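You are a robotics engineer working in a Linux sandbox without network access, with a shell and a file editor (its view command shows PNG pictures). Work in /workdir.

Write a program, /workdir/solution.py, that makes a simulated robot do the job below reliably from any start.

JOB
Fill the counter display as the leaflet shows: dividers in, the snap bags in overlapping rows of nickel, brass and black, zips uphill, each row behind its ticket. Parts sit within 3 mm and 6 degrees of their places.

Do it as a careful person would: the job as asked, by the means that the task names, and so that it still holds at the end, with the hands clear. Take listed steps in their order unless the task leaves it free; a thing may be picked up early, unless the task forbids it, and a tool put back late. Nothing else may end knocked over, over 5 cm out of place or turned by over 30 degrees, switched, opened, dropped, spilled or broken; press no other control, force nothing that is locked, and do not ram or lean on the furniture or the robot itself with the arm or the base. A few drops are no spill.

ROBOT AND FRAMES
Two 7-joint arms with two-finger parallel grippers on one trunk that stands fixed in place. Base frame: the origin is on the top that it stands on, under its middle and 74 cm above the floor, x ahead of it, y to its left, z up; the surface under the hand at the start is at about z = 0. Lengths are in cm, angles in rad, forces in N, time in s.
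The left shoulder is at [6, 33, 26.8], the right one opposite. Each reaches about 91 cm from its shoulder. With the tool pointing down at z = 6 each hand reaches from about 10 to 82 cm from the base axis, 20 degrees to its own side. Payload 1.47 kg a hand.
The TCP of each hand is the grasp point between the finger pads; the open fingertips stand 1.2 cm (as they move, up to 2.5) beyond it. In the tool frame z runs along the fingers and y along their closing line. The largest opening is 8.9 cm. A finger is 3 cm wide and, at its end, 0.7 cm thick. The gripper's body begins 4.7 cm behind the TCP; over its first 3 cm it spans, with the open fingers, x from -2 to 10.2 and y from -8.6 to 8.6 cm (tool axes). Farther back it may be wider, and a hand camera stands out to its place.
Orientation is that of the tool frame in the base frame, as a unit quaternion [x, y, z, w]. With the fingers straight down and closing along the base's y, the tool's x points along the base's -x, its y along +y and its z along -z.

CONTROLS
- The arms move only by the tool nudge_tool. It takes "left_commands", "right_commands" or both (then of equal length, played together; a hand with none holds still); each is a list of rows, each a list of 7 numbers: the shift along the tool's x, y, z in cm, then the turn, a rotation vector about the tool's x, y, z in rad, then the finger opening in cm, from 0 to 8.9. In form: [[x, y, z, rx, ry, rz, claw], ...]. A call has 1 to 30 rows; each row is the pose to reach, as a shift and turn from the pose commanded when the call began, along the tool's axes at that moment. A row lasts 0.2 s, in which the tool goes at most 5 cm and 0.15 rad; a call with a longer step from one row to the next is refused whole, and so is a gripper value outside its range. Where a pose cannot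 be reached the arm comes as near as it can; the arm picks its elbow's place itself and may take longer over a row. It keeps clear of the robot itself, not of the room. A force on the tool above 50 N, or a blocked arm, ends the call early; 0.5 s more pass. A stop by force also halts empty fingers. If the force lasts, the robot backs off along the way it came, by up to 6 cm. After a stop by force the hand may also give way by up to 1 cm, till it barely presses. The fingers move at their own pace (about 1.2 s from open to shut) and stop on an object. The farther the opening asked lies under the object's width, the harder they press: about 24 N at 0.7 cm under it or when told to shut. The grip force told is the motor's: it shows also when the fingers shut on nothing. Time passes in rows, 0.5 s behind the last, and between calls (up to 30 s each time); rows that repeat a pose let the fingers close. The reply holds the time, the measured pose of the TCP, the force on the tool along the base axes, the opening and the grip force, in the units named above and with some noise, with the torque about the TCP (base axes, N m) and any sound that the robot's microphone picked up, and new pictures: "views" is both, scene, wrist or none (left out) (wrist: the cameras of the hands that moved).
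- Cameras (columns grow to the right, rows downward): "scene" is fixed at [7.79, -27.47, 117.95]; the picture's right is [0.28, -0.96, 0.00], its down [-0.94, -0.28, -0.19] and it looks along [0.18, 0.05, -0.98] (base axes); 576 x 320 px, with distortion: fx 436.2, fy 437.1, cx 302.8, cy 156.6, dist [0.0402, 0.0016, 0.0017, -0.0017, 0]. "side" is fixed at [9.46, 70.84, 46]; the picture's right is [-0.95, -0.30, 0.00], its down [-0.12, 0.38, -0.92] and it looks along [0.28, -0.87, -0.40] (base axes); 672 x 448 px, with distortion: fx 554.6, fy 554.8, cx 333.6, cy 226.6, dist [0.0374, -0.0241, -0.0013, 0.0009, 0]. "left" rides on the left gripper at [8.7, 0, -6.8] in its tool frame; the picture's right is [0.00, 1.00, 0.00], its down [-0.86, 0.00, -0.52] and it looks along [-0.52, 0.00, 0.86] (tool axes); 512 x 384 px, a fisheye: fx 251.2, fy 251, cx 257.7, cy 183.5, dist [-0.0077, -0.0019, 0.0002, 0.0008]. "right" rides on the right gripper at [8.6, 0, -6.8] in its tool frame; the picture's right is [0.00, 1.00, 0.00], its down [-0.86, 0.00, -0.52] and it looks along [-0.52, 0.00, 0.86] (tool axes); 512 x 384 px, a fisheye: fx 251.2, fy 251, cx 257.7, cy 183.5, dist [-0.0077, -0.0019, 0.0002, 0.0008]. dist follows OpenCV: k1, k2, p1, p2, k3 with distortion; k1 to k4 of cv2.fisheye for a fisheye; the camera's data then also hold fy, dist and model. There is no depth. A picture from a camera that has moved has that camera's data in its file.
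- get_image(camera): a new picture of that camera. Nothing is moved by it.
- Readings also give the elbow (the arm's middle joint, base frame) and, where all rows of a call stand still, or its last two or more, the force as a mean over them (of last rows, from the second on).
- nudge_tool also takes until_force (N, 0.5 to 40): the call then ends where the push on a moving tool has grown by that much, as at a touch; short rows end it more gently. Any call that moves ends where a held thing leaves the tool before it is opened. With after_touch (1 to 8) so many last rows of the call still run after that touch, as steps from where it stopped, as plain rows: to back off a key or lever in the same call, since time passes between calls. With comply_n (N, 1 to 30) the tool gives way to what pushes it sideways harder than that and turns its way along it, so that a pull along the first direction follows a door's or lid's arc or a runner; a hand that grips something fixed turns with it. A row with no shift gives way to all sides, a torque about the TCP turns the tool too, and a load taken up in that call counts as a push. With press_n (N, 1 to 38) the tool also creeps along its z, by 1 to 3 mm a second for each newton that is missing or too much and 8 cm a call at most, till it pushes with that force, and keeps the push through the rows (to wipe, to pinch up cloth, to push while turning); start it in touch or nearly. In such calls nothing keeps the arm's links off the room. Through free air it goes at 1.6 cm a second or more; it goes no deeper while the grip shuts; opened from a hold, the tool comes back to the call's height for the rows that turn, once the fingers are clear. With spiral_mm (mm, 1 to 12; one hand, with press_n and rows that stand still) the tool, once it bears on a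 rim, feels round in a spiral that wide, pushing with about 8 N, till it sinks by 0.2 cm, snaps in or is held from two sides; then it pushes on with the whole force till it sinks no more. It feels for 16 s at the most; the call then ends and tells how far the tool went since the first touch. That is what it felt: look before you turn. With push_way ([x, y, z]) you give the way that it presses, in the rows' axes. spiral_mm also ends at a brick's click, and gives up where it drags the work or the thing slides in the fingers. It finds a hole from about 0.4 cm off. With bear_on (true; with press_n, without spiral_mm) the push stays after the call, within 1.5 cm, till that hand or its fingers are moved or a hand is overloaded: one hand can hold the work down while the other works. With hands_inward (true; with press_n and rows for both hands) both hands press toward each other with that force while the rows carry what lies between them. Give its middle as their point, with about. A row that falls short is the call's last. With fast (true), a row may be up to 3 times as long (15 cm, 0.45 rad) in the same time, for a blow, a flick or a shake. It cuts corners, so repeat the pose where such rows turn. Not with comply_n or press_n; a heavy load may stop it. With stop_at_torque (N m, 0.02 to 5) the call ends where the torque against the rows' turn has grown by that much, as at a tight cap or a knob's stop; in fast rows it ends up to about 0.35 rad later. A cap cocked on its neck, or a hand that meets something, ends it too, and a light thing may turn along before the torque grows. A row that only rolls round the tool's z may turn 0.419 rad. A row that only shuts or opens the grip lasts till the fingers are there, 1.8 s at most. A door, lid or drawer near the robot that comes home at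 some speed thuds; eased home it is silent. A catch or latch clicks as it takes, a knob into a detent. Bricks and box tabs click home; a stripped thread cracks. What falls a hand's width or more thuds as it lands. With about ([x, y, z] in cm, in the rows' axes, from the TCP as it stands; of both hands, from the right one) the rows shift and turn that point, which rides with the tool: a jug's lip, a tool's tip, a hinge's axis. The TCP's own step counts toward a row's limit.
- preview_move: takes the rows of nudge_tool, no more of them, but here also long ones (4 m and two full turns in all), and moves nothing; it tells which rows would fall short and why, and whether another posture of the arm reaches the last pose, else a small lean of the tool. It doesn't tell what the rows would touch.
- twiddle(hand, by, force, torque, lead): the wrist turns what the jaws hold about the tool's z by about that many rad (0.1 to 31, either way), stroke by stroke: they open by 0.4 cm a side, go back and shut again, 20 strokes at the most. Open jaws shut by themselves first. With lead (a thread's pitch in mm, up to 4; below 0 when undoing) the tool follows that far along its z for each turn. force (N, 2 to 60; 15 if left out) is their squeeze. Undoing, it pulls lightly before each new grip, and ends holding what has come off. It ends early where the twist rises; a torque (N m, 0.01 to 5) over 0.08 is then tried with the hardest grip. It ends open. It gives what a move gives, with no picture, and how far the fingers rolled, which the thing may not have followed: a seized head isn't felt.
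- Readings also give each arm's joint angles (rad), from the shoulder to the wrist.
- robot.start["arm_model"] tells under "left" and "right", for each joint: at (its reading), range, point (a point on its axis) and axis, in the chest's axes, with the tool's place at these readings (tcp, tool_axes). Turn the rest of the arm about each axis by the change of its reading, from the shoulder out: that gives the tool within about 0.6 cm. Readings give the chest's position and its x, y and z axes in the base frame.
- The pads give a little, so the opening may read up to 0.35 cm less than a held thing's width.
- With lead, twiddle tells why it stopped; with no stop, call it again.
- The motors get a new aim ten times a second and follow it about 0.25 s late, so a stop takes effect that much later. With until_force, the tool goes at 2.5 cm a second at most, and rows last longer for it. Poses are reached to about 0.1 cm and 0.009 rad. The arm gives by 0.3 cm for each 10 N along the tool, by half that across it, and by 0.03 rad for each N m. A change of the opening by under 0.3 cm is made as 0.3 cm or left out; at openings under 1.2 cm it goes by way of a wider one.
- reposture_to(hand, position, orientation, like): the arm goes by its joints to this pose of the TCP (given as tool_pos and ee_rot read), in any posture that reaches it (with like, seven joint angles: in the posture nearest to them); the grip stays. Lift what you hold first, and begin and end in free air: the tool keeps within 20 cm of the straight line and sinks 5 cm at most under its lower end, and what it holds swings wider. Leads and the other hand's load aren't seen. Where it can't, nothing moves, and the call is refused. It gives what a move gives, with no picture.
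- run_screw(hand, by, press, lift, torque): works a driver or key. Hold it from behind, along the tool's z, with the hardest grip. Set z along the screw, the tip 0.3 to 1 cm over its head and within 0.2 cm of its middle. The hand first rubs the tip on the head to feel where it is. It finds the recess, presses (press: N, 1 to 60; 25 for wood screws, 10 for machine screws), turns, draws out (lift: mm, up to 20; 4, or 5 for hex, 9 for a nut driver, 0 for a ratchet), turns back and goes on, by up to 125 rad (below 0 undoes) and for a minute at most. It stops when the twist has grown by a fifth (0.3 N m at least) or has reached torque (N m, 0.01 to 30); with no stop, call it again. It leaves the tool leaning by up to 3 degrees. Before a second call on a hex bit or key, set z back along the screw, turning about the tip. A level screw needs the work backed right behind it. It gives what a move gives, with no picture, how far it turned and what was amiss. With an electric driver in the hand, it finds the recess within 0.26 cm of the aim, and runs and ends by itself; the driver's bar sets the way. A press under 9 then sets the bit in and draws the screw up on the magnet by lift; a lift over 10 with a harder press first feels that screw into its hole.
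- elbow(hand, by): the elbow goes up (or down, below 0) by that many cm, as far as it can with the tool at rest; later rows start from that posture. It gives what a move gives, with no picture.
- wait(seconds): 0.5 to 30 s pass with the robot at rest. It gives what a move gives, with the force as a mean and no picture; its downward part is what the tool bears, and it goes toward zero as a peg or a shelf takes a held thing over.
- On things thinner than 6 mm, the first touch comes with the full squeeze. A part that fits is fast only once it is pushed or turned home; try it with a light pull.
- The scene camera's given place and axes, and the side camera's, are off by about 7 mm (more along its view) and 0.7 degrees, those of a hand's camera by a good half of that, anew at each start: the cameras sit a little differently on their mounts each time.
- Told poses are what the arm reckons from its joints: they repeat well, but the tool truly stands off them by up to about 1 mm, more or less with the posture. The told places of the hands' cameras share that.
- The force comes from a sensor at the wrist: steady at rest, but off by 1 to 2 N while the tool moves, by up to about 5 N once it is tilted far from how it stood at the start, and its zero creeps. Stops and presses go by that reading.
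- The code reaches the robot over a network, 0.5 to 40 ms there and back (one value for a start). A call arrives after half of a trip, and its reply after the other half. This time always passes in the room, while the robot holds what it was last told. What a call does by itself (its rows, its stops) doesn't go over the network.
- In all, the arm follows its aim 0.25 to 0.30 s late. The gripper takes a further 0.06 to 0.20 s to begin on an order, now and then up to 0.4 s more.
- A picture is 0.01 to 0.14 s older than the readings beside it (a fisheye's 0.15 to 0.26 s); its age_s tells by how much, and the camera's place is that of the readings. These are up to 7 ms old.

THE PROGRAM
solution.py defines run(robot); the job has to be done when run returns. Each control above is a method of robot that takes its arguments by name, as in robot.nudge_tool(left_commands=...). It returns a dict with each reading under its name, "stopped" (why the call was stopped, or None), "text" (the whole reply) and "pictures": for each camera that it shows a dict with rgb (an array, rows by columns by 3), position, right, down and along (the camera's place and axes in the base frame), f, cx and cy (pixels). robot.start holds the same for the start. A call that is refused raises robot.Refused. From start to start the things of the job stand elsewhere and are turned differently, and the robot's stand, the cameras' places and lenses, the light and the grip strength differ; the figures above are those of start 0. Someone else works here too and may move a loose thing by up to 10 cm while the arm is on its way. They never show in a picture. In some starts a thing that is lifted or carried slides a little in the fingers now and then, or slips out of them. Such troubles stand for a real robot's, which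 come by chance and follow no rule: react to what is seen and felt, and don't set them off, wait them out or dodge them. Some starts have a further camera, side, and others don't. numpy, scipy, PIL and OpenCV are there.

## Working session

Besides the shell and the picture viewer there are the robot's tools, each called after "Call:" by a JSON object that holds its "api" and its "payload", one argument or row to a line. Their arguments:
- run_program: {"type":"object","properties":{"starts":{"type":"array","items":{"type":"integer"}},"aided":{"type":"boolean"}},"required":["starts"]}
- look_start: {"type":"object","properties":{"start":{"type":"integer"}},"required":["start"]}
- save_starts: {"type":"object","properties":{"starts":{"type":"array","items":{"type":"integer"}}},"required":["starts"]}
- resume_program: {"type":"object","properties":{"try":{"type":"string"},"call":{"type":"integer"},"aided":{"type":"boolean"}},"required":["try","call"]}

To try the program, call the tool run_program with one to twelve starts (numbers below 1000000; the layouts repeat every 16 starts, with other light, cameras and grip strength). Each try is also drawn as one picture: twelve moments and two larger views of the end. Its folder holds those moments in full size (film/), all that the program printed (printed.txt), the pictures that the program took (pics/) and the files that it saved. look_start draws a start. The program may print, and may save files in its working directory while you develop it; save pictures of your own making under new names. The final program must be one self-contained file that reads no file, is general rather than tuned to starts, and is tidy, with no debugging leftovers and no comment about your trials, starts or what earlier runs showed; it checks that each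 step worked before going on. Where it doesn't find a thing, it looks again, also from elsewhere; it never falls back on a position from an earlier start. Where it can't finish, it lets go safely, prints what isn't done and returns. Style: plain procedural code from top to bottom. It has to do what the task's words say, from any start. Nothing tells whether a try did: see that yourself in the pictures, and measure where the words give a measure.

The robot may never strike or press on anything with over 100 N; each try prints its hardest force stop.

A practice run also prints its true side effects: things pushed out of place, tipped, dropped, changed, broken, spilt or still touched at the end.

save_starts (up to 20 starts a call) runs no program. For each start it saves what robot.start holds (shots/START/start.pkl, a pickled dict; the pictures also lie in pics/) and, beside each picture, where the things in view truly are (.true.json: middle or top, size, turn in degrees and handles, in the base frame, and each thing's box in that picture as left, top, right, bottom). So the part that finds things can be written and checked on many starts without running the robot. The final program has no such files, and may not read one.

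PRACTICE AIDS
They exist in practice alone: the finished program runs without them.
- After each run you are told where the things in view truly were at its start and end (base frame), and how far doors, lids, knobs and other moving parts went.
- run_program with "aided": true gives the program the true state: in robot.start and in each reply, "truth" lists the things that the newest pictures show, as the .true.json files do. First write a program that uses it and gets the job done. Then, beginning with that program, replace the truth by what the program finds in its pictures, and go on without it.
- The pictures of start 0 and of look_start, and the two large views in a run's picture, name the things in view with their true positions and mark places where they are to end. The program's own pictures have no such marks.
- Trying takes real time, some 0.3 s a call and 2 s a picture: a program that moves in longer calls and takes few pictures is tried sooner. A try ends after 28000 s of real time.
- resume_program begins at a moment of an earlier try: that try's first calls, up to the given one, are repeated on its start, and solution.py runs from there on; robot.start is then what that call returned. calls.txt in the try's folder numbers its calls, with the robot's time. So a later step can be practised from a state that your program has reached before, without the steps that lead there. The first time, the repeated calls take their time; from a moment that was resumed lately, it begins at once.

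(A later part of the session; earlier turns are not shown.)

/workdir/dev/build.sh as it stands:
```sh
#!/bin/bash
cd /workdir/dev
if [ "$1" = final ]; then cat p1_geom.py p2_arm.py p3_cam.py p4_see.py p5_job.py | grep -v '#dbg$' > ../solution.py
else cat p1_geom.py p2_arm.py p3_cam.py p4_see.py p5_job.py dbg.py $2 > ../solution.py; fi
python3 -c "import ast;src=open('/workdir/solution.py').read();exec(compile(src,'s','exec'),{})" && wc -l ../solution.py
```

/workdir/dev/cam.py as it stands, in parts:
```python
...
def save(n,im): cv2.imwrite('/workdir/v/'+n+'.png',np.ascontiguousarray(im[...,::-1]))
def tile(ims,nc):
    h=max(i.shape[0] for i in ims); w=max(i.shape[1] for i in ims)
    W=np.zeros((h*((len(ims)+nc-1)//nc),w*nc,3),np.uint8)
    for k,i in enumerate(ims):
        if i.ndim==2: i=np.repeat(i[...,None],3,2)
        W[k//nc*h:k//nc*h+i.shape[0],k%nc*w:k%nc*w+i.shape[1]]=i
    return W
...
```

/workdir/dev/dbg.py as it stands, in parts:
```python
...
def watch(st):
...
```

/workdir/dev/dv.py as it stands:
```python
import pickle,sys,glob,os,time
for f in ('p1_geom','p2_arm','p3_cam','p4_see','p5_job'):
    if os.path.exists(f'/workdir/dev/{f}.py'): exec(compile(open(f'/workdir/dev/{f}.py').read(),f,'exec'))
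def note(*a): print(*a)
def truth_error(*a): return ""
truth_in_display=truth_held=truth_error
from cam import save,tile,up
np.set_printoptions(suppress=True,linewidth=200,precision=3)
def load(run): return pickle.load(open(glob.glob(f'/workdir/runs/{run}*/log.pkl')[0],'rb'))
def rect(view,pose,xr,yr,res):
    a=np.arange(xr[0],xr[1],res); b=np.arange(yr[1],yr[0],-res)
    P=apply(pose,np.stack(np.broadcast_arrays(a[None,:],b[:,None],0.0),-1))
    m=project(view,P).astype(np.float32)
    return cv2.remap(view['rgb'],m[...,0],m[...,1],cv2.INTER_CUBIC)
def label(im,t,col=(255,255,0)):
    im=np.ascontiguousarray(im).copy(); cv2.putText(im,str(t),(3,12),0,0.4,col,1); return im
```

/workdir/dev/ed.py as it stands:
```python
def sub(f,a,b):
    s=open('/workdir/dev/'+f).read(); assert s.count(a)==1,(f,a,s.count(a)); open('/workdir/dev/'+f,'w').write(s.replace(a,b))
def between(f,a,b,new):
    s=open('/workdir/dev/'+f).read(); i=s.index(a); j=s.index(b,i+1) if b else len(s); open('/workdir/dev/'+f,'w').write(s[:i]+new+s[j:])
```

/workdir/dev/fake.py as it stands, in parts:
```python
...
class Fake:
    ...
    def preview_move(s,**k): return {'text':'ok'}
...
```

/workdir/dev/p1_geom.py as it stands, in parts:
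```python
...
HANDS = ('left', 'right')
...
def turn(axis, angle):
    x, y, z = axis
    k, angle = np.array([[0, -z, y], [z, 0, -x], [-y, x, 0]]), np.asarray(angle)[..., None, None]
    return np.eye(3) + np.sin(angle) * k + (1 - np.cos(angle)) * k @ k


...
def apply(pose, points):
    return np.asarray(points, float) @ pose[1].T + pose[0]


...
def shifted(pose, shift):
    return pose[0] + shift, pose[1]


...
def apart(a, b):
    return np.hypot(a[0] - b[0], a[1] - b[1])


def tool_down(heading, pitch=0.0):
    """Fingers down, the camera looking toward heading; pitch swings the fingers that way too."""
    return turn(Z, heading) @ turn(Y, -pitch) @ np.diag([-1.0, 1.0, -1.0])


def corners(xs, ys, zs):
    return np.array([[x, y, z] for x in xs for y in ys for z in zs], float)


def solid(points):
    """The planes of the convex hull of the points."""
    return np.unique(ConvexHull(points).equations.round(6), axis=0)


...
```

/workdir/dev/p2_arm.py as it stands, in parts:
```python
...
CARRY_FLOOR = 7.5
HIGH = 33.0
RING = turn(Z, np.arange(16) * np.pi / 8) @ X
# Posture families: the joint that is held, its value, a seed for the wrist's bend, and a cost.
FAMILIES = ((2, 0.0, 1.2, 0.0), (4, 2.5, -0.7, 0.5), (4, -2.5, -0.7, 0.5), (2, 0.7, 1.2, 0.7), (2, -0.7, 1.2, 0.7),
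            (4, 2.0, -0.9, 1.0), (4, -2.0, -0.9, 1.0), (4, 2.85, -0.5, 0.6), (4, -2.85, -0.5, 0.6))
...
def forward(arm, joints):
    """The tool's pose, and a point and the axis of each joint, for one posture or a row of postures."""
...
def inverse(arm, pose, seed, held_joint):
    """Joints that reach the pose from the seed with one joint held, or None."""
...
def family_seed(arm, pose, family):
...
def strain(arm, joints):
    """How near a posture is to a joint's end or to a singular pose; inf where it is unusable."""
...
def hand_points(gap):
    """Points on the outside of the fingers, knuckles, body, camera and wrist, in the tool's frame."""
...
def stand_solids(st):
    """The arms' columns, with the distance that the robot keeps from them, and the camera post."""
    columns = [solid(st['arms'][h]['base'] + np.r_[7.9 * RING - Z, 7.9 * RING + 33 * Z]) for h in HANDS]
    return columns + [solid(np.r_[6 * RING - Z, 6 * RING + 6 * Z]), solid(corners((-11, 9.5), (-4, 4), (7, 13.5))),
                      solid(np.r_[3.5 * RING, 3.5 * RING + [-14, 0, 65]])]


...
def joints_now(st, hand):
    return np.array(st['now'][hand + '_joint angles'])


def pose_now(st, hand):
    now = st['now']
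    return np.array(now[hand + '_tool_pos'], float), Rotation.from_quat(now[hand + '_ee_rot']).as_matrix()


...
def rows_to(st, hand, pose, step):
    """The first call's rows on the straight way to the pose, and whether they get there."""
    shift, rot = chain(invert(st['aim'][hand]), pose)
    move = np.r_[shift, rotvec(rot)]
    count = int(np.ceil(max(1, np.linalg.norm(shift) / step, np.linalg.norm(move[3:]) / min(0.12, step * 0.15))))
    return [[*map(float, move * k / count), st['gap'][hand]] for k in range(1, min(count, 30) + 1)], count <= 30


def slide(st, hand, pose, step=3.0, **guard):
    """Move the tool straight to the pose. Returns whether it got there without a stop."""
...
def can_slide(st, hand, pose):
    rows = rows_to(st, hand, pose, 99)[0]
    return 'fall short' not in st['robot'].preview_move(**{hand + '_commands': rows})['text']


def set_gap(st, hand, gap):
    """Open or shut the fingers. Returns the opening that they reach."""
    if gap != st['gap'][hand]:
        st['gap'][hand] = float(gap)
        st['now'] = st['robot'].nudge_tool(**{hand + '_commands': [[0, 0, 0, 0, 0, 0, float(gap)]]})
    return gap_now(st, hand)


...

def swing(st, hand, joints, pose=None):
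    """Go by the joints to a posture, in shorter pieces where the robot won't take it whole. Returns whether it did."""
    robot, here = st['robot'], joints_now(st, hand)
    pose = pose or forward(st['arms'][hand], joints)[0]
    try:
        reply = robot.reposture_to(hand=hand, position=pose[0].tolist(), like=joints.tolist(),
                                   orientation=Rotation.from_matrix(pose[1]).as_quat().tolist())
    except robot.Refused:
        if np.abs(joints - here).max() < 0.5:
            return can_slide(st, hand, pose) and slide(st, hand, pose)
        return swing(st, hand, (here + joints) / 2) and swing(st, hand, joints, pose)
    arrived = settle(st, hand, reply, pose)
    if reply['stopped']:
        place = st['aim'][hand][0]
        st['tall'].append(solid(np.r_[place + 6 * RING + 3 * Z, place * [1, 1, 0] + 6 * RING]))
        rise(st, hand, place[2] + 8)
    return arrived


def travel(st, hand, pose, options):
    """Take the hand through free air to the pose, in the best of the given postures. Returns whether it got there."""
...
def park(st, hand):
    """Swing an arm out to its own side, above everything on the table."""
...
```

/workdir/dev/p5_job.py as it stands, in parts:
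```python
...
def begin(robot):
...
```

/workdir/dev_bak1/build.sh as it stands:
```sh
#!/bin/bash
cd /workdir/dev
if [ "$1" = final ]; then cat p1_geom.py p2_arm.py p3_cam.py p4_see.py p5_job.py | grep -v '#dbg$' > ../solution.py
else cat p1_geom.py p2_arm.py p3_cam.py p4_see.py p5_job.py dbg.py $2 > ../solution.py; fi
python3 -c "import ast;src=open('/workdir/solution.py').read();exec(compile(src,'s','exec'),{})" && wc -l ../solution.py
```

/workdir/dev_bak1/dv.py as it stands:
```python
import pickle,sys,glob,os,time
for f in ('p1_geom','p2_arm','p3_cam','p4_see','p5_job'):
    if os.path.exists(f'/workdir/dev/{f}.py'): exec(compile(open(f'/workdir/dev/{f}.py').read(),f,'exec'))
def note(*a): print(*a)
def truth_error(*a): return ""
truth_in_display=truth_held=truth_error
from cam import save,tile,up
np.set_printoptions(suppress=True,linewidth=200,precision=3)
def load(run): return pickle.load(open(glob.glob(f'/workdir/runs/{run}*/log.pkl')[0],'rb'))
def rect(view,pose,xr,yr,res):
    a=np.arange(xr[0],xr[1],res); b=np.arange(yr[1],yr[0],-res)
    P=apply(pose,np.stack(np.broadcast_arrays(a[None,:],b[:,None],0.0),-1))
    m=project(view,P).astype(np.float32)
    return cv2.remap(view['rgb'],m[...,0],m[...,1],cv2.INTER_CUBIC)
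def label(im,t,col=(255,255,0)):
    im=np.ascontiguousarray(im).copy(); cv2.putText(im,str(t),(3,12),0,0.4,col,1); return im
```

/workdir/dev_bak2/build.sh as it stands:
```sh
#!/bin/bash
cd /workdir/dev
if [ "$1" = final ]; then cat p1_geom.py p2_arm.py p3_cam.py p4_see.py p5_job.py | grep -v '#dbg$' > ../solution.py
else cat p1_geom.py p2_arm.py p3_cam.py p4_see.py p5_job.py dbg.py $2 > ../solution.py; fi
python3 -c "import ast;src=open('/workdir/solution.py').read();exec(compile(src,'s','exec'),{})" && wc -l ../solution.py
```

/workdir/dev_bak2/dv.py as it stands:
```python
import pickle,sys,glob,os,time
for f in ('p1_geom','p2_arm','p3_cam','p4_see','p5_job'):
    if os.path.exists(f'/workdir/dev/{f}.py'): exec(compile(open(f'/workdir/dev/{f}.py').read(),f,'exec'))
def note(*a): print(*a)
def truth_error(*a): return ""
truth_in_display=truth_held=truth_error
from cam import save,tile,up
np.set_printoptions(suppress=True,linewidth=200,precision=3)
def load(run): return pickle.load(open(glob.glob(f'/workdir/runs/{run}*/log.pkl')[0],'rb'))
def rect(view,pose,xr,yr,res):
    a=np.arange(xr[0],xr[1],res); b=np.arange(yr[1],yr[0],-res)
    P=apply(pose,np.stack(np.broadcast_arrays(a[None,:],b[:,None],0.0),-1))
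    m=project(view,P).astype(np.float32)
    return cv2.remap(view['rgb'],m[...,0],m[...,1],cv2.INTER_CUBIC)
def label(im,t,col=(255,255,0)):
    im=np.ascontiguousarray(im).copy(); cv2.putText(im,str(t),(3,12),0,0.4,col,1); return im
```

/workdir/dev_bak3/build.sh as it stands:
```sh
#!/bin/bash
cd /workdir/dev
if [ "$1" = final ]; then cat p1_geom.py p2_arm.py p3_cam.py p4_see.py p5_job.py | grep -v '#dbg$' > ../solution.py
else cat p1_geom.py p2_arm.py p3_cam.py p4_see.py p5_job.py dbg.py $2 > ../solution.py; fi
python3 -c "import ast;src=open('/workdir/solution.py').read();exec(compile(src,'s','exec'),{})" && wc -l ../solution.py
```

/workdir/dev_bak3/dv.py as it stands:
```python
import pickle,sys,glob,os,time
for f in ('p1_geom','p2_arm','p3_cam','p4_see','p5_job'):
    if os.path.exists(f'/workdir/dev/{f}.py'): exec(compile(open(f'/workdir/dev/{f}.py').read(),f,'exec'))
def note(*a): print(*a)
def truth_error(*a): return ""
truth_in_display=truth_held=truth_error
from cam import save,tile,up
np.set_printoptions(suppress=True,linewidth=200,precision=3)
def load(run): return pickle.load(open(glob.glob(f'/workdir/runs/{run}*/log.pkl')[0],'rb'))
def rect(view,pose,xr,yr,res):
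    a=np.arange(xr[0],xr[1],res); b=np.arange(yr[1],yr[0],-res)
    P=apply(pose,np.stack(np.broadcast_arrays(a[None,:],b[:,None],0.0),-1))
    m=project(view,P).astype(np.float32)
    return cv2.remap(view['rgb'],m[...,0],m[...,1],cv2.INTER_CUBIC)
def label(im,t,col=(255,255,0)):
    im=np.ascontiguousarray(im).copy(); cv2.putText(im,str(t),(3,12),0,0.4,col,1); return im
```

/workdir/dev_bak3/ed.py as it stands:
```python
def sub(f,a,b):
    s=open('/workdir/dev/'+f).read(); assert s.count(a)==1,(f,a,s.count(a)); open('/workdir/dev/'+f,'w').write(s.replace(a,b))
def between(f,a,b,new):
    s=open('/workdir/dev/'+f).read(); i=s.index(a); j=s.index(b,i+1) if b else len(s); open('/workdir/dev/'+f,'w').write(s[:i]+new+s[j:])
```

```bash
cd /workdir; ls runs/022_start35/pics | head; for s in 0 1 2 3 4 5 6 7 8 9 10 11 12 13 14 15; do python3 - <<E
import pickle
s=pickle.load(open('shots/$s/start.pkl','rb'))
print($s,{k:[round(x) for x in v['position']] for k,v in s['pictures'].items()})
E
done
```

```text
000_left.json
000_left.png
000_right.json
000_right.png
000_scene.json
000_scene.png
000_side.json
000_side.png
001_scene.json
001_scene.png
0 {'scene': [8, -27, 118], 'right': [-2, -73, 41], 'left': [30, -4, 40], 'side': [9, 71, 46]}
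1 {'scene': [-16, -33, 141], 'right': [28, -45, 42], 'left': [38, 0, 36], 'side': [3, -108, 44]}
2 {'scene': [4, -45, 112], 'right': [-2, -73, 40], 'left': [37, -6, 29], 'side': [1, -118, 43]}
3 {'scene': [29, 21, 151], 'right': [38, 3, 37], 'left': [-2, 73, 37], 'side': [-18, 141, 48]}
4 {'scene': [7, -41, 117], 'right': [-2, -73, 40], 'left': [38, -2, 39], 'side': [10, -121, 47]}
5 {'scene': [5, -41, 111], 'right': [-2, -73, 35], 'left': [37, -8, 33], 'side': [42, -147, 62]}
6 {'scene': [61, 2, 140], 'right': [26, -45, 40], 'left': [30, -7, 39], 'side': [-53, -117, 57]}
7 {'scene': [29, -33, 114], 'right': [-2, -73, 35], 'left': [37, -5, 29], 'side': [-44, 44, 40]}
8 {'scene': [40, -4, 147], 'right': [31, -50, 37], 'left': [30, -4, 39], 'side': [-19, -101, 38]}
9 {'scene': [9, -17, 116], 'right': [-2, -73, 37], 'left': [37, -6, 29], 'side': [-42, -97, 42]}
10 {'scene': [35, -61, 110], 'right': [-2, -73, 33], 'left': [30, -6, 35], 'side': [11, 69, 46]}
11 {'scene': [-10, -48, 149], 'right': [10, -71, 37], 'left': [30, -7, 40], 'side': [24, 74, 43]}
12 {'scene': [56, -6, 147], 'right': [30, -53, 38], 'left': [30, -6, 36], 'side': [13, -114, 44]}
13 {'scene': [4, -48, 113], 'right': [-2, -73, 39], 'left': [37, -3, 41], 'side': [15, 67, 51]}
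14 {'scene': [1, -33, 115], 'right': [-2, -73, 38], 'left': [30, -7, 41], 'side': [25, -122, 42]}
15 {'scene': [27, -42, 113], 'right': [-2, -73, 36], 'left': [37, -9, 35], 'side': [23, 67, 39]}
```

Call:
{"api": "look_start", "payload": {
  "start": 35
}}

```text
time_s: 0.0
left_tool_pos: [6.8, 73.05, 35.34]
left_ee_rot: [0.0, 1.0, 0.0, 0.0]
left_contact_force: [0.0, 0.0, 0.0]
left_torque: [0.0, 0.0, 0.0]
left_finger_gap: 8.88
left_grip_force: 0.0
left_joint angles: [-1.513, -0.262, -0.031, 1.953, -0.009, 1.449, 1.599]
left_elbow: [5.69, 30.5, 56.5]
right_tool_pos: [46.23, 2.14, 34.04]
right_ee_rot: [0.0, 1.0, 0.0, 0.0]
right_contact_force: [0.0, 0.0, 0.0]
right_torque: [0.0, 0.0, 0.0]
right_finger_gap: 8.88
right_grip_force: 0.0
right_joint angles: [0.595, 0.202, 0.143, 1.471, -0.03, 1.47, -2.403]
right_elbow: [14.68, -26.2, 54.49]
chest position: [-0.01, -0.0, 26.81]
chest axes: [[1.0, 0.0, 0.0], [0.0, 1.0, 0.0], [0.0, 0.0, 1.0]]
pictures: runs/023_start35/pics/000_scene.png, runs/023_start35/pics/000_right.png, runs/023_start35/pics/000_left.png, runs/023_start35/pics/000_side.png
```

```bash
cd /workdir/dev; cat > t22.py <<'E'
exec(open('dv.py').read())
from PIL import Image
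import json
ims=[]
for c in ('side','scene','right','left'):
    im=np.array(Image.open(f'/workdir/runs/023_start35/pics/000_{c}.png').convert('RGB'))
    print(c,json.load(open(f'/workdir/runs/023_start35/pics/000_{c}.json'))['position'])
    ims.append(cv2.resize(im,(640,int(640*im.shape[0]/im.shape[1]))))
H=max(i.shape[0] for i in ims)
ims=[np.pad(i,((0,H-i.shape[0]),(0,0),(0,0))) for i in ims]
save('a',tile(ims,2))
E
python3 t22.py; ls ../runs/022_start35/film
```

```text
side [-37.46, 135.26, 38.84]
scene [8.67, 12.35, 113.8]
right [37.49, 2.09, 40.78]
left [-1.78, 73.1, 42.08]
00_0s.png
01_35s.png
02_83s.png
03_120s.png
04_192s.png
05_268s.png
06_416s.png
07_569s.png
08_700s.png
09_818s.png
10_1005s.png
11_1115s.png
```

View /workdir/v/a.png

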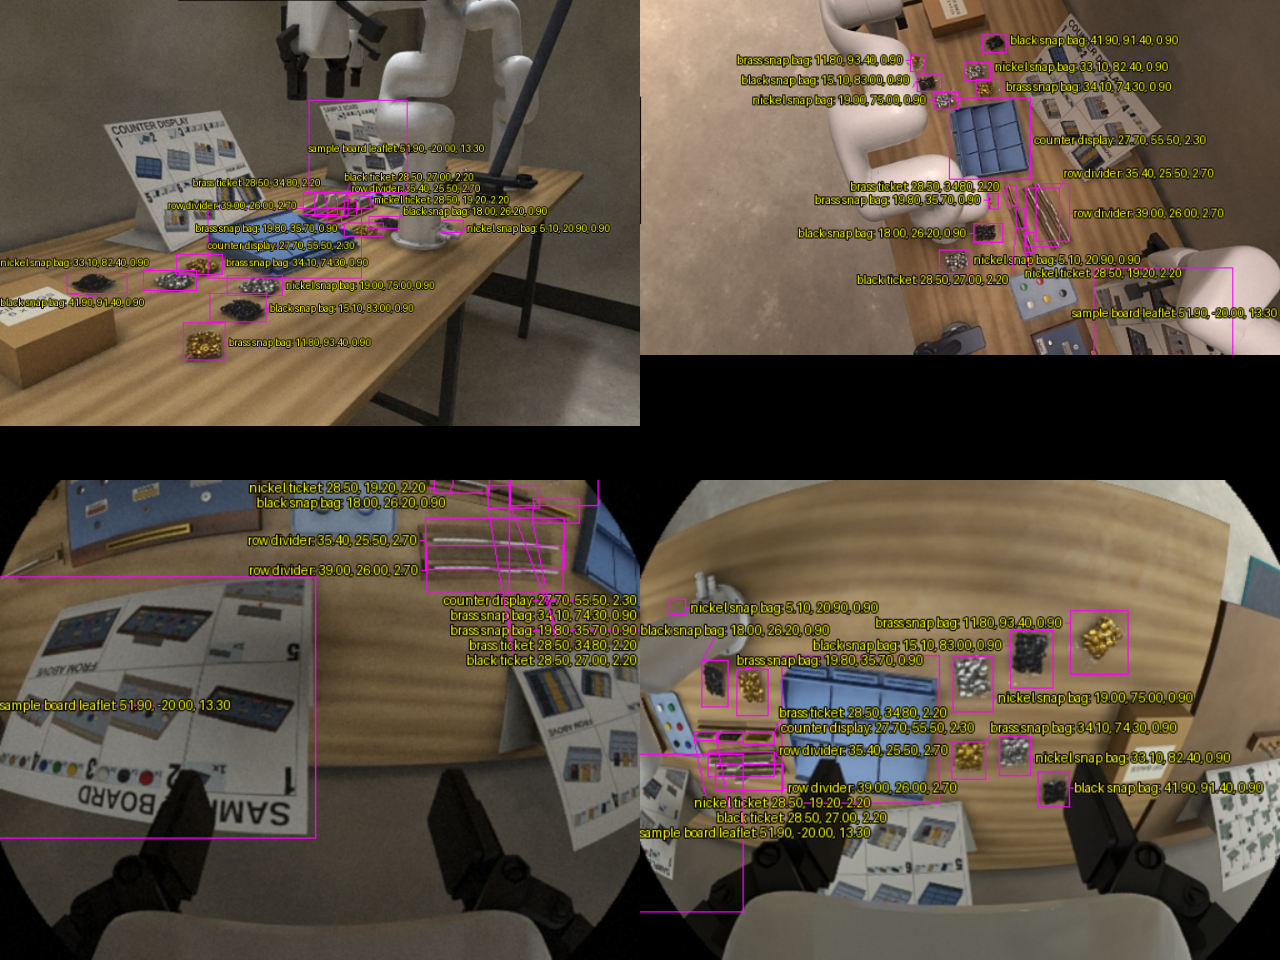

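```bash
cd /workdir; cat > solution.py <<'E'
def run(robot):
    s=robot.start
    print(s['text'][:1500])
    for c in ('right','side','scene','left'):
        robot.get_image(camera=c)
E
```

```text
(no output)
```

Call:
{"api": "resume_program", "payload": {
  "try": "022_start35",
  "call": 117
}}

```text
start 35: the program ran to its end; ended at 154 s after 4 calls; force stops 1, the hardest at 50 N; side effects: none; picture: runs/024_start35/film.png
truly, at the start (base frame, cm): counter display middle [27.7, 55.5, 2.3], turned -99.0 degrees; nickel snap bag middle [19.0, 75.0, 0.9], turned -78.0 degrees; nickel snap bag middle [33.1, 82.4, 0.9], turned -85.0 degrees; nickel snap bag middle [5.1, 20.9, 0.9], turned 91.0 degrees; brass snap bag middle [11.8, 93.4, 0.9], turned -132.0 degrees; brass snap bag middle [34.1, 74.3, 0.9], turned -97.0 degrees; brass snap bag middle [19.8, 35.7, 0.9], turned -95.0 degrees; black snap bag middle [15.1, 83.0, 0.9], turned -94.0 degrees; black snap bag middle [41.9, 91.4, 0.9], turned 102.0 degrees; black snap bag middle [18.0, 26.2, 0.9], turned -106.0 degrees; row divider middle [35.4, 25.5, 2.7], turned 7.0 degrees; row divider middle [39.0, 26.0, 2.7], turned 7.0 degrees; nickel ticket middle [28.5, 19.2, 2.2], turned -90.0 degrees; brass ticket middle [28.5, 34.8, 2.2], turned -90.0 degrees; black ticket middle [28.5, 27.0, 2.2], turned -90.0 degrees; sample board leaflet middle [51.9, -20.0, 13.3], turned -90.0 degrees
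truly, at the end (base frame, cm): counter display middle [27.7, 55.5, 2.3], turned -99.0 degrees; nickel snap bag middle [19.0, 75.0, 0.9], turned -78.0 degrees; nickel snap bag middle [33.1, 82.4, 0.9], turned -85.0 degrees; nickel snap bag middle [5.1, 20.9, 0.9], turned 91.0 degrees; brass snap bag middle [11.8, 93.4, 0.9], turned -132.0 degrees; brass snap bag middle [34.1, 74.3, 0.9], turned -97.0 degrees; brass snap bag middle [19.8, 35.7, 0.9], turned -95.0 degrees; black snap bag middle [15.1, 83.0, 0.9], turned -94.0 degrees; black snap bag middle [41.9, 91.4, 0.9], turned 102.0 degrees; black snap bag middle [18.0, 26.2, 0.9], turned -106.0 degrees; row divider middle [28.0, 51.3, 2.9], turned 81.0 degrees; row divider middle [29.3, 59.4, 2.9], turned 81.0 degrees; nickel ticket middle [28.5, 19.2, 2.2], turned -90.0 degrees; brass ticket middle [28.5, 34.8, 2.2], turned -90.0 degrees; black ticket middle [28.5, 27.0, 2.2], turned -90.0 degrees
time_s: 154.3
left_tool_pos: [15.98, 77.01, 32.97]
left_ee_rot: [0.001, 1.0, 0.002, 0.002]
left_contact_force: [0.0, 0.0, 0.4]
left_torque: [0.01, -0.01, -0.01]
left_finger_gap: 0.0
left_grip_force: 22.5
left_joint angles: [-1.232, -0.099, -0.11, 1.859, -0.009, 1.377, 1.799]
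left_elbow: [6.2, 35.29, 56.49]
right_tool_pos: [73.69, -39.86, 52.35]
right_ee_rot: [0.436, 0.7, 0.066, 0.562]
right_contact_force: [-1.6, -1.1, -0.1]
right_torque: [-0.1, 0.08, -0.2]
right_finger_gap: 0.0
right_grip_force: 22.3
right_joint angles: [-0.037, 0.091, -0.026, 1.632, -0.99, 0.422, -1.377]
right_elbow: [13.92, -33.41, 55.5]
chest position: [-0.01, -0.0, 26.81]
chest axes: [[1.0, 0.0002, 0.0001], [-0.0002, 1.0, 0.0], [-0.0001, 0.0, 1.0]]
stops so far: 1, the hardest at 50 N
stopped (right hand): the force on the tool passed its limit at 50 N (the readings are from after the stop); the commanded pose is now the measured one
```

```bash
cd /workdir/dev; ls ../runs/024_start35/pics | tail -8; cat > t22.py <<'E'
exec(open('dv.py').read())
from PIL import Image
import json
ims=[]
for f in sorted(glob.glob('/workdir/runs/024_start35/pics/*.png'))[-4:]:
    im=np.array(Image.open(f).convert('RGB'))
    ims.append(cv2.resize(im,(640,int(640*im.shape[0]/im.shape[1]))))
H=max(i.shape[0] for i in ims)
ims=[np.pad(i,((0,H-i.shape[0]),(0,0),(0,0))) for i in ims]
save('a',tile(ims,2))
print(Rotation.from_quat([0.436, 0.7, 0.066, 0.562]).as_matrix())
E
python3 t22.py
```

```text
142_right.json
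142_right.png
143_side.json
143_side.png
144_scene.json
144_scene.png
145_left.json
145_left.png
[[ 0.012  0.536  0.844]
 [ 0.684  0.611 -0.398]
 [-0.729  0.582 -0.36 ]]
```

View /workdir/v/a.png

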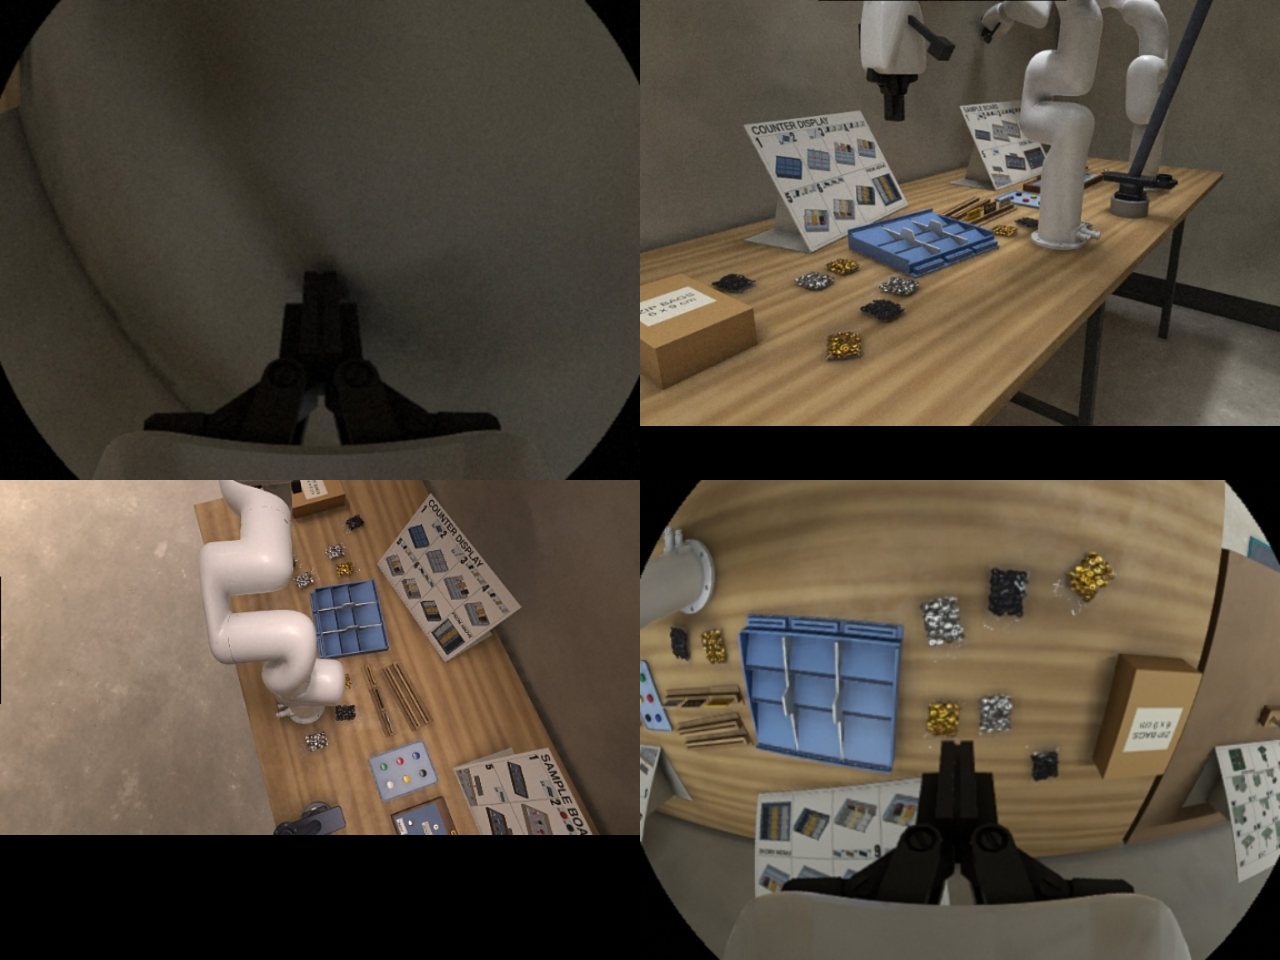

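```bash
cd /workdir
cd dev && python3 - <<'E'
exec(open('ed.py').read())
sub('p2_arm.py','''    """The arms' columns, with the distance that the robot keeps from them, and the camera post."""''','''    """The arms' columns, with the distance that the robot keeps from them, the camera post and the back wall."""''')
sub('p2_arm.py','''                      solid(np.r_[3.5 * RING, 3.5 * RING + [-14, 0, 65]])]''','''                      solid(np.r_[3.5 * RING, 3.5 * RING + [-14, 0, 65]]),
                      solid(corners((WALL_X, WALL_X + 60), (-200, 200), (0, 200)))]''')
sub('p2_arm.py','HIGH = 33.0\n','HIGH = 33.0\nWALL_X = 71.0\n')
sub('p2_arm.py','''def swing(st, hand, joints, pose=None):''','''def swing(st, hand, joints, pose=None, splits=3):''')
sub('p2_arm.py','''        if np.abs(joints - here).max() < 0.5:
            return can_slide(st, hand, pose) and slide(st, hand, pose)
        return swing(st, hand, (here + joints) / 2) and swing(st, hand, joints, pose)''','''        if np.abs(joints - here).max() < 0.5 or not splits:
            return np.abs(joints - here).max() < 1.2 and can_slide(st, hand, pose) and slide(st, hand, pose)
        return swing(st, hand, (here + joints) / 2, None, splits - 1) and swing(st, hand, joints, pose, splits - 1)''')
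E
cat > e14.py <<'E'
def run(robot):
    st = begin(robot); watch(st); hand='left'; arm=st['arms'][hand]; base=arm['base']
    st['tall'].append(solid(corners((20,100),(-150,0.5),(0,28)))); st['tall'].append(solid(corners((42,100),(25,85),(0,28))))
    st['working']='right'; park(st,'right'); st['working']='left'; st['surveyed']=True
    set_gap(st,hand,6.8)
    R=[]
    rng=np.random.default_rng(1)
    for k in range(36):
        bearing=[0,-0.5,-1.2,1.6,2.0,-0.2][k%6]
        way=turn(Z,bearing)@X
        lean=[0.19,0,0.36][k%3 if k<18 else (k+1)%3]
        twist=[0,0,0.5,-0.5][rng.integers(4)]
        rot=turn(Z,bearing)@turn(Y,lean)@tool_down(np.pi+twist)
        z=[5.5,5.5,12,20][rng.integers(4)] if bearing<1 else [4,9,14][rng.integers(3)]
        if bearing in (1.6,): z=max(z,8)
        start=(base+22*way+max(z,11)*Z,rot)
        fam=FAMILIES[[1,2,7,8,5,6][rng.integers(6)]]
        q=inverse(arm,start,family_seed(arm,start,fam),fam[0])
        if strain(arm,q)==np.inf: continue
        if not travel(st,hand,start,[(0,q)]): continue
        slide(st,hand,(base+17.5*way+max(z,11)*Z,rot),2.0)
        ok=slide(st,hand,(base+17*way+z*Z,rot),1.0,until_force=8)
        ok=ok and slide(st,hand,(base+9.5*way+z*Z,rot),0.4,until_force=8)
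        t=[l for l in st['now']['text'].split('\n') if 'short' in l]
        p=pose_now(st,hand)
        R.append((joints_now(st,hand),p,t))
        print(k,bearing,lean,twist,z,'r %.2f z %.2f'%(apart(p[0],base),p[0][2]),joints_now(st,hand),t[0][55:130] if t else '')
        slide(st,hand,(base+17*way+z*Z,rot),2.0)
        slide(st,hand,(base+17.5*way+max(z,11)*Z,rot),2.0)
        slide(st,hand,start,2.0)
    pickle.dump((R,arm),open('R.pkl','wb'))
E
./build.sh dev e14.py
```

```text
1463 ../solution.py
```

Call:
{"api": "run_program", "payload": {
  "starts": [3],
  "aided": true
}}

```text
start 3: the program ran to its end; ended at 216 s after 102 calls; force stops 0; side effects: none; picture: runs/025_start3/film.png
truly, at the start (base frame, cm): counter display middle [27.7, 55.5, 2.3], turned -99.0 degrees; nickel snap bag middle [19.0, 75.0, 0.9], turned -78.0 degrees; nickel snap bag middle [33.1, 82.4, 0.9], turned -85.0 degrees; nickel snap bag middle [5.1, 20.9, 0.9], turned 91.0 degrees; brass snap bag middle [11.8, 93.4, 0.9], turned -132.0 degrees; brass snap bag middle [34.1, 74.3, 0.9], turned -97.0 degrees; brass snap bag middle [19.8, 35.7, 0.9], turned -95.0 degrees; black snap bag middle [15.1, 83.0, 0.9], turned -94.0 degrees; black snap bag middle [41.9, 91.4, 0.9], turned 102.0 degrees; black snap bag middle [18.0, 26.2, 0.9], turned -106.0 degrees; row divider middle [35.4, 25.5, 2.7], turned 7.0 degrees; row divider middle [39.0, 26.0, 2.7], turned 7.0 degrees; nickel ticket middle [28.5, 19.2, 2.2], turned -90.0 degrees; brass ticket middle [28.5, 34.8, 2.2], turned -90.0 degrees; black ticket middle [28.5, 27.0, 2.2], turned -90.0 degrees; black snap cap middle [33.2, 2.4, 0.9], turned -90.0 degrees
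truly, at the end (base frame, cm): counter display middle [27.7, 55.5, 2.3], turned -99.0 degrees; nickel snap bag middle [19.0, 75.0, 0.9], turned -78.0 degrees; nickel snap bag middle [33.1, 82.4, 0.9], turned -85.0 degrees; nickel snap bag middle [5.1, 20.9, 0.9], turned 91.0 degrees; brass snap bag middle [11.8, 93.4, 0.9], turned -132.0 degrees; brass snap bag middle [34.1, 74.3, 0.9], turned -97.0 degrees; brass snap bag middle [19.8, 35.7, 0.9], turned -95.0 degrees; black snap bag middle [15.1, 83.0, 0.9], turned -94.0 degrees; black snap bag middle [41.9, 91.4, 0.9], turned 102.0 degrees; black snap bag middle [8.8, 30.2, 0.9], turned -106.0 degrees; row divider middle [35.4, 25.5, 2.7], turned 7.0 degrees; row divider middle [39.0, 26.0, 2.7], turned 7.0 degrees; nickel ticket middle [28.5, 19.2, 2.2], turned -90.0 degrees; brass ticket middle [28.5, 34.8, 2.2], turned -90.0 degrees; black ticket middle [28.5, 27.0, 2.2], turned -90.0 degrees; ticket rest middle [28.5, 27.0, 0.8], turned -90.0 degrees
1 -0.5 0 -0.5 5.5 r 12.66 z 5.52 [ 1.78 -0.63 -0.89  3.02  2.37 -0.71 -2.51] n: row 12 (row 12: the arm would meet the robot's body; short by 0.4 cm and
3 1.6 0.19 0 14 r 10.95 z 14.02 [-0.40 -0.73 -0.81  2.81  2.69 -1.10 -2.32] n: row 17 (row 17: the arm would meet the robot's body; short by 0.7 cm and
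5 -0.2 0.36 0 12 r 9.53 z 12.00 [ 1.95  0.59 -2.04  2.77 -2.72 -1.06  2.40] 
7 -0.5 0 -0.5 20 r 12.19 z 19.96 [ 0.18 -0.70  0.17  2.71 -3.02 -1.12  2.40] n: row 13 (row 13: the arm would meet the robot's body; short by 0.3 cm and
8 -1.2 0.36 -0.5 5.5 r 9.63 z 5.52 [ 0.16  0.11  1.09  2.75  3.03 -0.70  2.81] 
11 -0.2 0.36 0 5.5 r 9.82 z 5.45 [-1.15  0.42  1.54  2.78  2.67 -0.78 -2.47] 
14 -1.2 0.36 0 5.5 r 9.44 z 5.46 [-0.08  0.22  1.39  2.77  2.89 -0.71 -2.77] 
16 2.0 0 0.5 14 r 12.66 z 13.97 [-0.29 -1.36 -0.81  2.98  2.35 -1.47 -1.06] n: row 12 (row 12: the arm would meet the robot's body; short by 0.4 cm and
17 -0.2 0.36 0.5 5.5 r 11.71 z 5.50 [ 1.11  0.18 -0.98  2.69 -2.96 -0.72 -2.88] n: row 15 (row 15: the arm would meet the robot's body; short by 0.6 cm and
18 0 0 -0.5 5.5 r 12.91 z 5.47 [ 1.37 -0.70 -0.94  3.03  2.29 -0.77 -2.40] n: row 12 (row 12: the arm would meet the robot's body; short by 0.6 cm and
24 0 0 0 5.5 r 12.87 z 5.45 [ 1.21 -0.55 -0.84  2.99  2.45 -0.65 -2.12] n: row 12 (row 12: the arm would meet the robot's body; short by 0.6 cm and
25 -0.5 0.36 0.5 20 r 13.86 z 19.96 [-1.82  0.32  2.46  2.51  3.00 -1.24 -2.37] n: row 9 (row 9: the arm would meet the robot's body; short by 0.4 cm and 0
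33 1.6 0 -0.5 8 r 11.71 z 7.99 [-0.27 -0.86 -0.82  3.04  2.37 -0.93 -2.40] n: row 15 (row 15: the arm would meet the robot's body; short by 0.6 cm and
```

View /workdir/runs/025_start3/film.png

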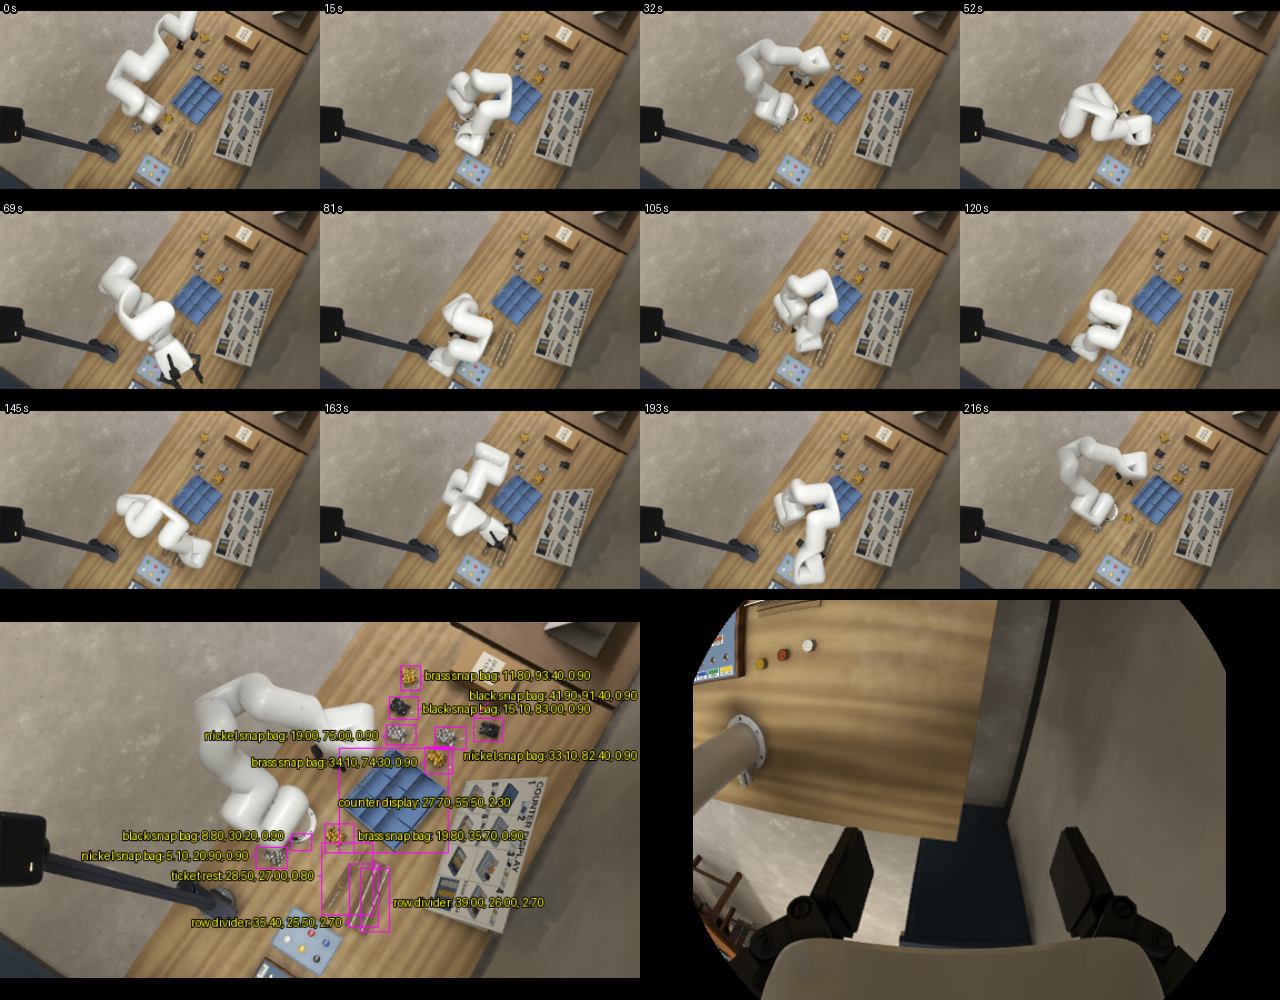

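```bash
cd /workdir/dev; cat > t23.py <<'E'
exec(open('dv.py').read())
R,arm=pickle.load(open('/workdir/runs/025_start3/R.pkl','rb'))
for q,p,t in R:
    pose,piv,ax=forward(arm,q)
    P=apply(p,hand_points(6.8)); r=np.hypot(*(P-arm['base'])[:,:2].T)
    zs=np.array([0,-5,-10,-15,-20,-25,-30]); A=p[0]+zs[:,None]*p[1][:,2]
    print('X' if t else ' ', 'hand %.2f'%r.min(),hand_points(6.8)[r.argmin()].round(1),'axis r',np.hypot(*(A-arm['base'])[:,:2].T).round(1),'z7 %.1f'%piv[6,2],'r5 %.1f'%np.hypot(*(piv[5]-arm['base'])[:2]), 'q4 %.2f'%q[3])
E
python3 t23.py
```

```text
X hand 6.69 [ -4.5   4.5 -27. ] axis r [12.7 12.7 12.6 12.6 12.6 12.6 12.6] z7 20.4 r5 17.2 q4 3.02
X hand 9.32 [ -4.5   0.  -15. ] axis r [11.  11.9 12.8 13.7 14.7 15.6 16.5] z7 28.7 r5 21.3 q4 2.81
  hand 8.54 [-1.5 -4.2  1.9] axis r [ 9.5 11.3 13.  14.8 16.5 18.3 20. ] z7 26.0 r5 24.0 q4 2.77
X hand 6.35 [ -4.5   4.5 -27. ] axis r [12.2 12.2 12.2 12.2 12.2 12.2 12.2] z7 34.9 r5 19.7 q4 2.71
  hand 6.57 [-1.5  4.2  1.9] axis r [ 9.6 11.4 13.1 14.9 16.6 18.4 20.1] z7 19.5 r5 25.4 q4 2.75
  hand 8.77 [-1.5 -4.2  1.9] axis r [ 9.8 11.6 13.4 15.1 16.9 18.7 20.4] z7 19.5 r5 24.5 q4 2.78
  hand 8.44 [-1.5  4.2  1.9] axis r [ 9.4 11.2 13.  14.7 16.5 18.2 20. ] z7 19.5 r5 24.9 q4 2.77
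X hand 6.76 [ -4.5  -4.5 -27. ] axis r [12.7 12.7 12.6 12.6 12.6 12.6 12.6] z7 28.9 r5 14.6 q4 2.98
X hand 8.46 [-1.5 -4.2  1.9] axis r [11.7 13.5 15.2 17.  18.7 20.4 22.2] z7 19.5 r5 27.3 q4 2.69
X hand 6.98 [ -4.5   4.5 -27. ] axis r [12.9 12.9 12.9 12.9 12.9 12.9 12.9] z7 20.5 r5 16.9 q4 3.03
X hand 8.32 [ -4.5   0.  -27. ] axis r [12.9 12.9 12.9 12.8 12.8 12.8 12.8] z7 20.4 r5 18.0 q4 2.99
X hand 10.51 [-1.5 -4.2  1.9] axis r [13.9 15.6 17.3 19.1 20.8 22.6 24.3] z7 34.0 r5 29.4 q4 2.51
X hand 5.79 [ -4.5   4.5 -27. ] axis r [11.7 11.7 11.7 11.7 11.7 11.6 11.6] z7 23.0 r5 15.9 q4 3.04
```

```bash
cd /workdir; awk '$2>238 && $2<250' runs/022_start35/calls.txt
```

```text
165 239.0 s reposture_to
166 240.1 s reposture_to
167 240.1 s preview_move
168 241.9 s nudge_tool
169 242.9 s wait
170 242.9 s get_image
171 246.4 s nudge_tool
172 247.1 s nudge_tool
173 248.9 s nudge_tool
```

```bash
cd /workdir/dev; cat > e15.py <<'E'
def run(robot):
    st=pickle.load(open('/workdir/runs/022_start35/st.pkl','rb')); hand='left'
    st.update(robot=robot, now=robot.start, load=None); st['aim'] = {h: pose_now(st, h) for h in HANDS}; st['gap'][hand]=6.8
    def show(t):
        q=joints_now(st,hand); pose,piv,ax=forward(st['arms'][hand],q)
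        print(t,pose_now(st,hand)[0],q,'elbow',piv[3],'w',piv[5],piv[6],[l[-70:] for l in st['now']['text'].split('\n') if 'short' in l or 'elbow' in l and ':' not in l[:12]])
    show('start')
    here=st['aim'][hand]
    def prev(pose):
        r=robot.preview_move(left_commands=rows_to(st,hand,pose,0.4)[0]); print('   P',r['text'][:260].replace('\n',' '))
    prev(shifted(here,-2*Z))
    for d in (X,Y,-Y,-X): prev(shifted(here,2*d))
    set_gap(st,hand,3.0); prev(shifted(here,-2*Z)); set_gap(st,hand,6.8)
    for by in (-3,-3,8,4):
        st['now']=robot.elbow(hand=hand,by=by); show('elbow %d'%by); prev(shifted(here,-2*Z))
    for c in ('left','side','scene'): robot.get_image(camera=c)
E
./build.sh dev e15.py
```

```text
1448 ../solution.py
```

Call:
{"api": "resume_program", "payload": {
  "try": "022_start35",
  "call": 172
}}

```text
start 35: the program ran to its end; ended at 255 s after 19 calls; force stops 1, the hardest at 50 N; side effects: none; picture: runs/026_start35/film.png
truly, at the start (base frame, cm): counter display middle [27.7, 55.5, 2.3], turned -99.0 degrees; nickel snap bag middle [19.0, 75.0, 0.9], turned -78.0 degrees; nickel snap bag middle [33.1, 82.4, 0.9], turned -85.0 degrees; nickel snap bag middle [5.1, 20.9, 0.9], turned 91.0 degrees; brass snap bag middle [11.8, 93.4, 0.9], turned -132.0 degrees; brass snap bag middle [34.1, 74.3, 0.9], turned -97.0 degrees; brass snap bag middle [19.8, 35.7, 0.9], turned -95.0 degrees; black snap bag middle [15.1, 83.0, 0.9], turned -94.0 degrees; black snap bag middle [41.9, 91.4, 0.9], turned 102.0 degrees; black snap bag middle [18.0, 26.2, 0.9], turned -106.0 degrees; row divider middle [35.4, 25.5, 2.7], turned 7.0 degrees; row divider middle [39.0, 26.0, 2.7], turned 7.0 degrees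; nickel ticket middle [28.5, 19.2, 2.2], turned -90.0 degrees; brass ticket middle [28.5, 34.8, 2.2], turned -90.0 degrees; black ticket middle [28.5, 27.0, 2.2], turned -90.0 degrees; sample board leaflet middle [51.9, -20.0, 13.3], turned -90.0 degrees
truly, at the end (base frame, cm): counter display middle [27.7, 55.5, 2.3], turned -99.0 degrees; nickel snap bag middle [19.0, 75.0, 0.9], turned -78.0 degrees; nickel snap bag middle [33.1, 82.4, 0.9], turned -85.0 degrees; nickel snap bag middle [35.5, 62.6, 3.2], turned -99.0 degrees; brass snap bag middle [11.8, 93.4, 0.9], turned -132.0 degrees; brass snap bag middle [34.1, 74.3, 0.9], turned -97.0 degrees; brass snap bag middle [19.8, 35.7, 0.9], turned -95.0 degrees; black snap bag middle [15.1, 83.0, 0.9], turned -94.0 degrees; black snap bag middle [41.9, 91.4, 0.9], turned 102.0 degrees; black snap bag middle [18.0, 26.2, 0.9], turned -106.0 degrees; row divider middle [28.0, 51.3, 2.9], turned 81.0 degrees; row divider middle [29.3, 59.4, 2.9], turned 81.0 degrees; nickel ticket middle [28.5, 19.2, 2.2], turned -90.0 degrees; brass ticket middle [28.5, 34.8, 2.2], turned -90.0 degrees; black ticket middle [28.5, 27.0, 2.2], turned -90.0 degrees; ticket rest middle [28.5, 27.0, 0.8], turned -90.0 degrees
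start [19.38 35.74  5.17] [-1.63 -0.18  1.40  2.75 -2.93 -0.62  2.65] elbow [11.41 28.79 55.78] w [30.80 38.57 28.18] [22.19 35.51 19.91] ["w 1: the arm would meet the robot's body; short by 0.3 cm and 0.0 rad)"]
   P left hand would fall short: row 1 (row 1: the arm would meet the robot's body; short by 0.4 cm and 0.0 rad; another posture of the arm reaches the last pose)
   P every row is in reach
   P every row is in reach
   P every row is in reach
   P left hand would fall short: row 1, 2, 3, 4, 5 (row 1: the arm would meet the robot's body; short by 0.4 cm and 0.0 rad; another posture of the arm reaches the last pose)
   P left hand would fall short: row 1 (row 1: the arm would meet the robot's body; short by 0.4 cm and 0.0 rad; another posture of the arm reaches the last pose)
elbow -3 [19.38 35.74  5.16] [-1.63 -0.18  1.40  2.75 -2.93 -0.61  2.65] elbow [11.42 28.85 55.79] w [30.80 38.59 28.16] [22.20 35.52 19.88] []
   P left hand would fall short: row 1 (row 1: the arm would meet the robot's body; short by 0.4 cm and 0.0 rad; another posture of the arm reaches the last pose)
elbow -3 [19.38 35.74  5.16] [-1.63 -0.18  1.40  2.75 -2.93 -0.61  2.65] elbow [11.42 28.85 55.79] w [30.80 38.59 28.16] [22.20 35.52 19.88] []
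   P left hand would fall short: row 1 (row 1: the arm would meet the robot's body; short by 0.4 cm and 0.0 rad; another posture of the arm reaches the last pose)
elbow 8 [19.38 35.74  5.16] [-1.63 -0.18  1.40  2.75 -2.93 -0.61  2.65] elbow [11.42 28.85 55.79] w [30.80 38.59 28.16] [22.20 35.52 19.88] []
   P left hand would fall short: row 1 (row 1: the arm would meet the robot's body; short by 0.4 cm and 0.0 rad; another posture of the arm reaches the last pose)
elbow 4 [19.38 35.74  5.16] [-1.63 -0.18  1.40  2.75 -2.93 -0.61  2.65] elbow [11.42 28.85 55.79] w [30.80 38.59 28.16] [22.20 35.52 19.88] []
   P left hand would fall short: row 1 (row 1: the arm would meet the robot's body; short by 0.4 cm and 0.0 rad; another posture of the arm reaches the last pose)
```

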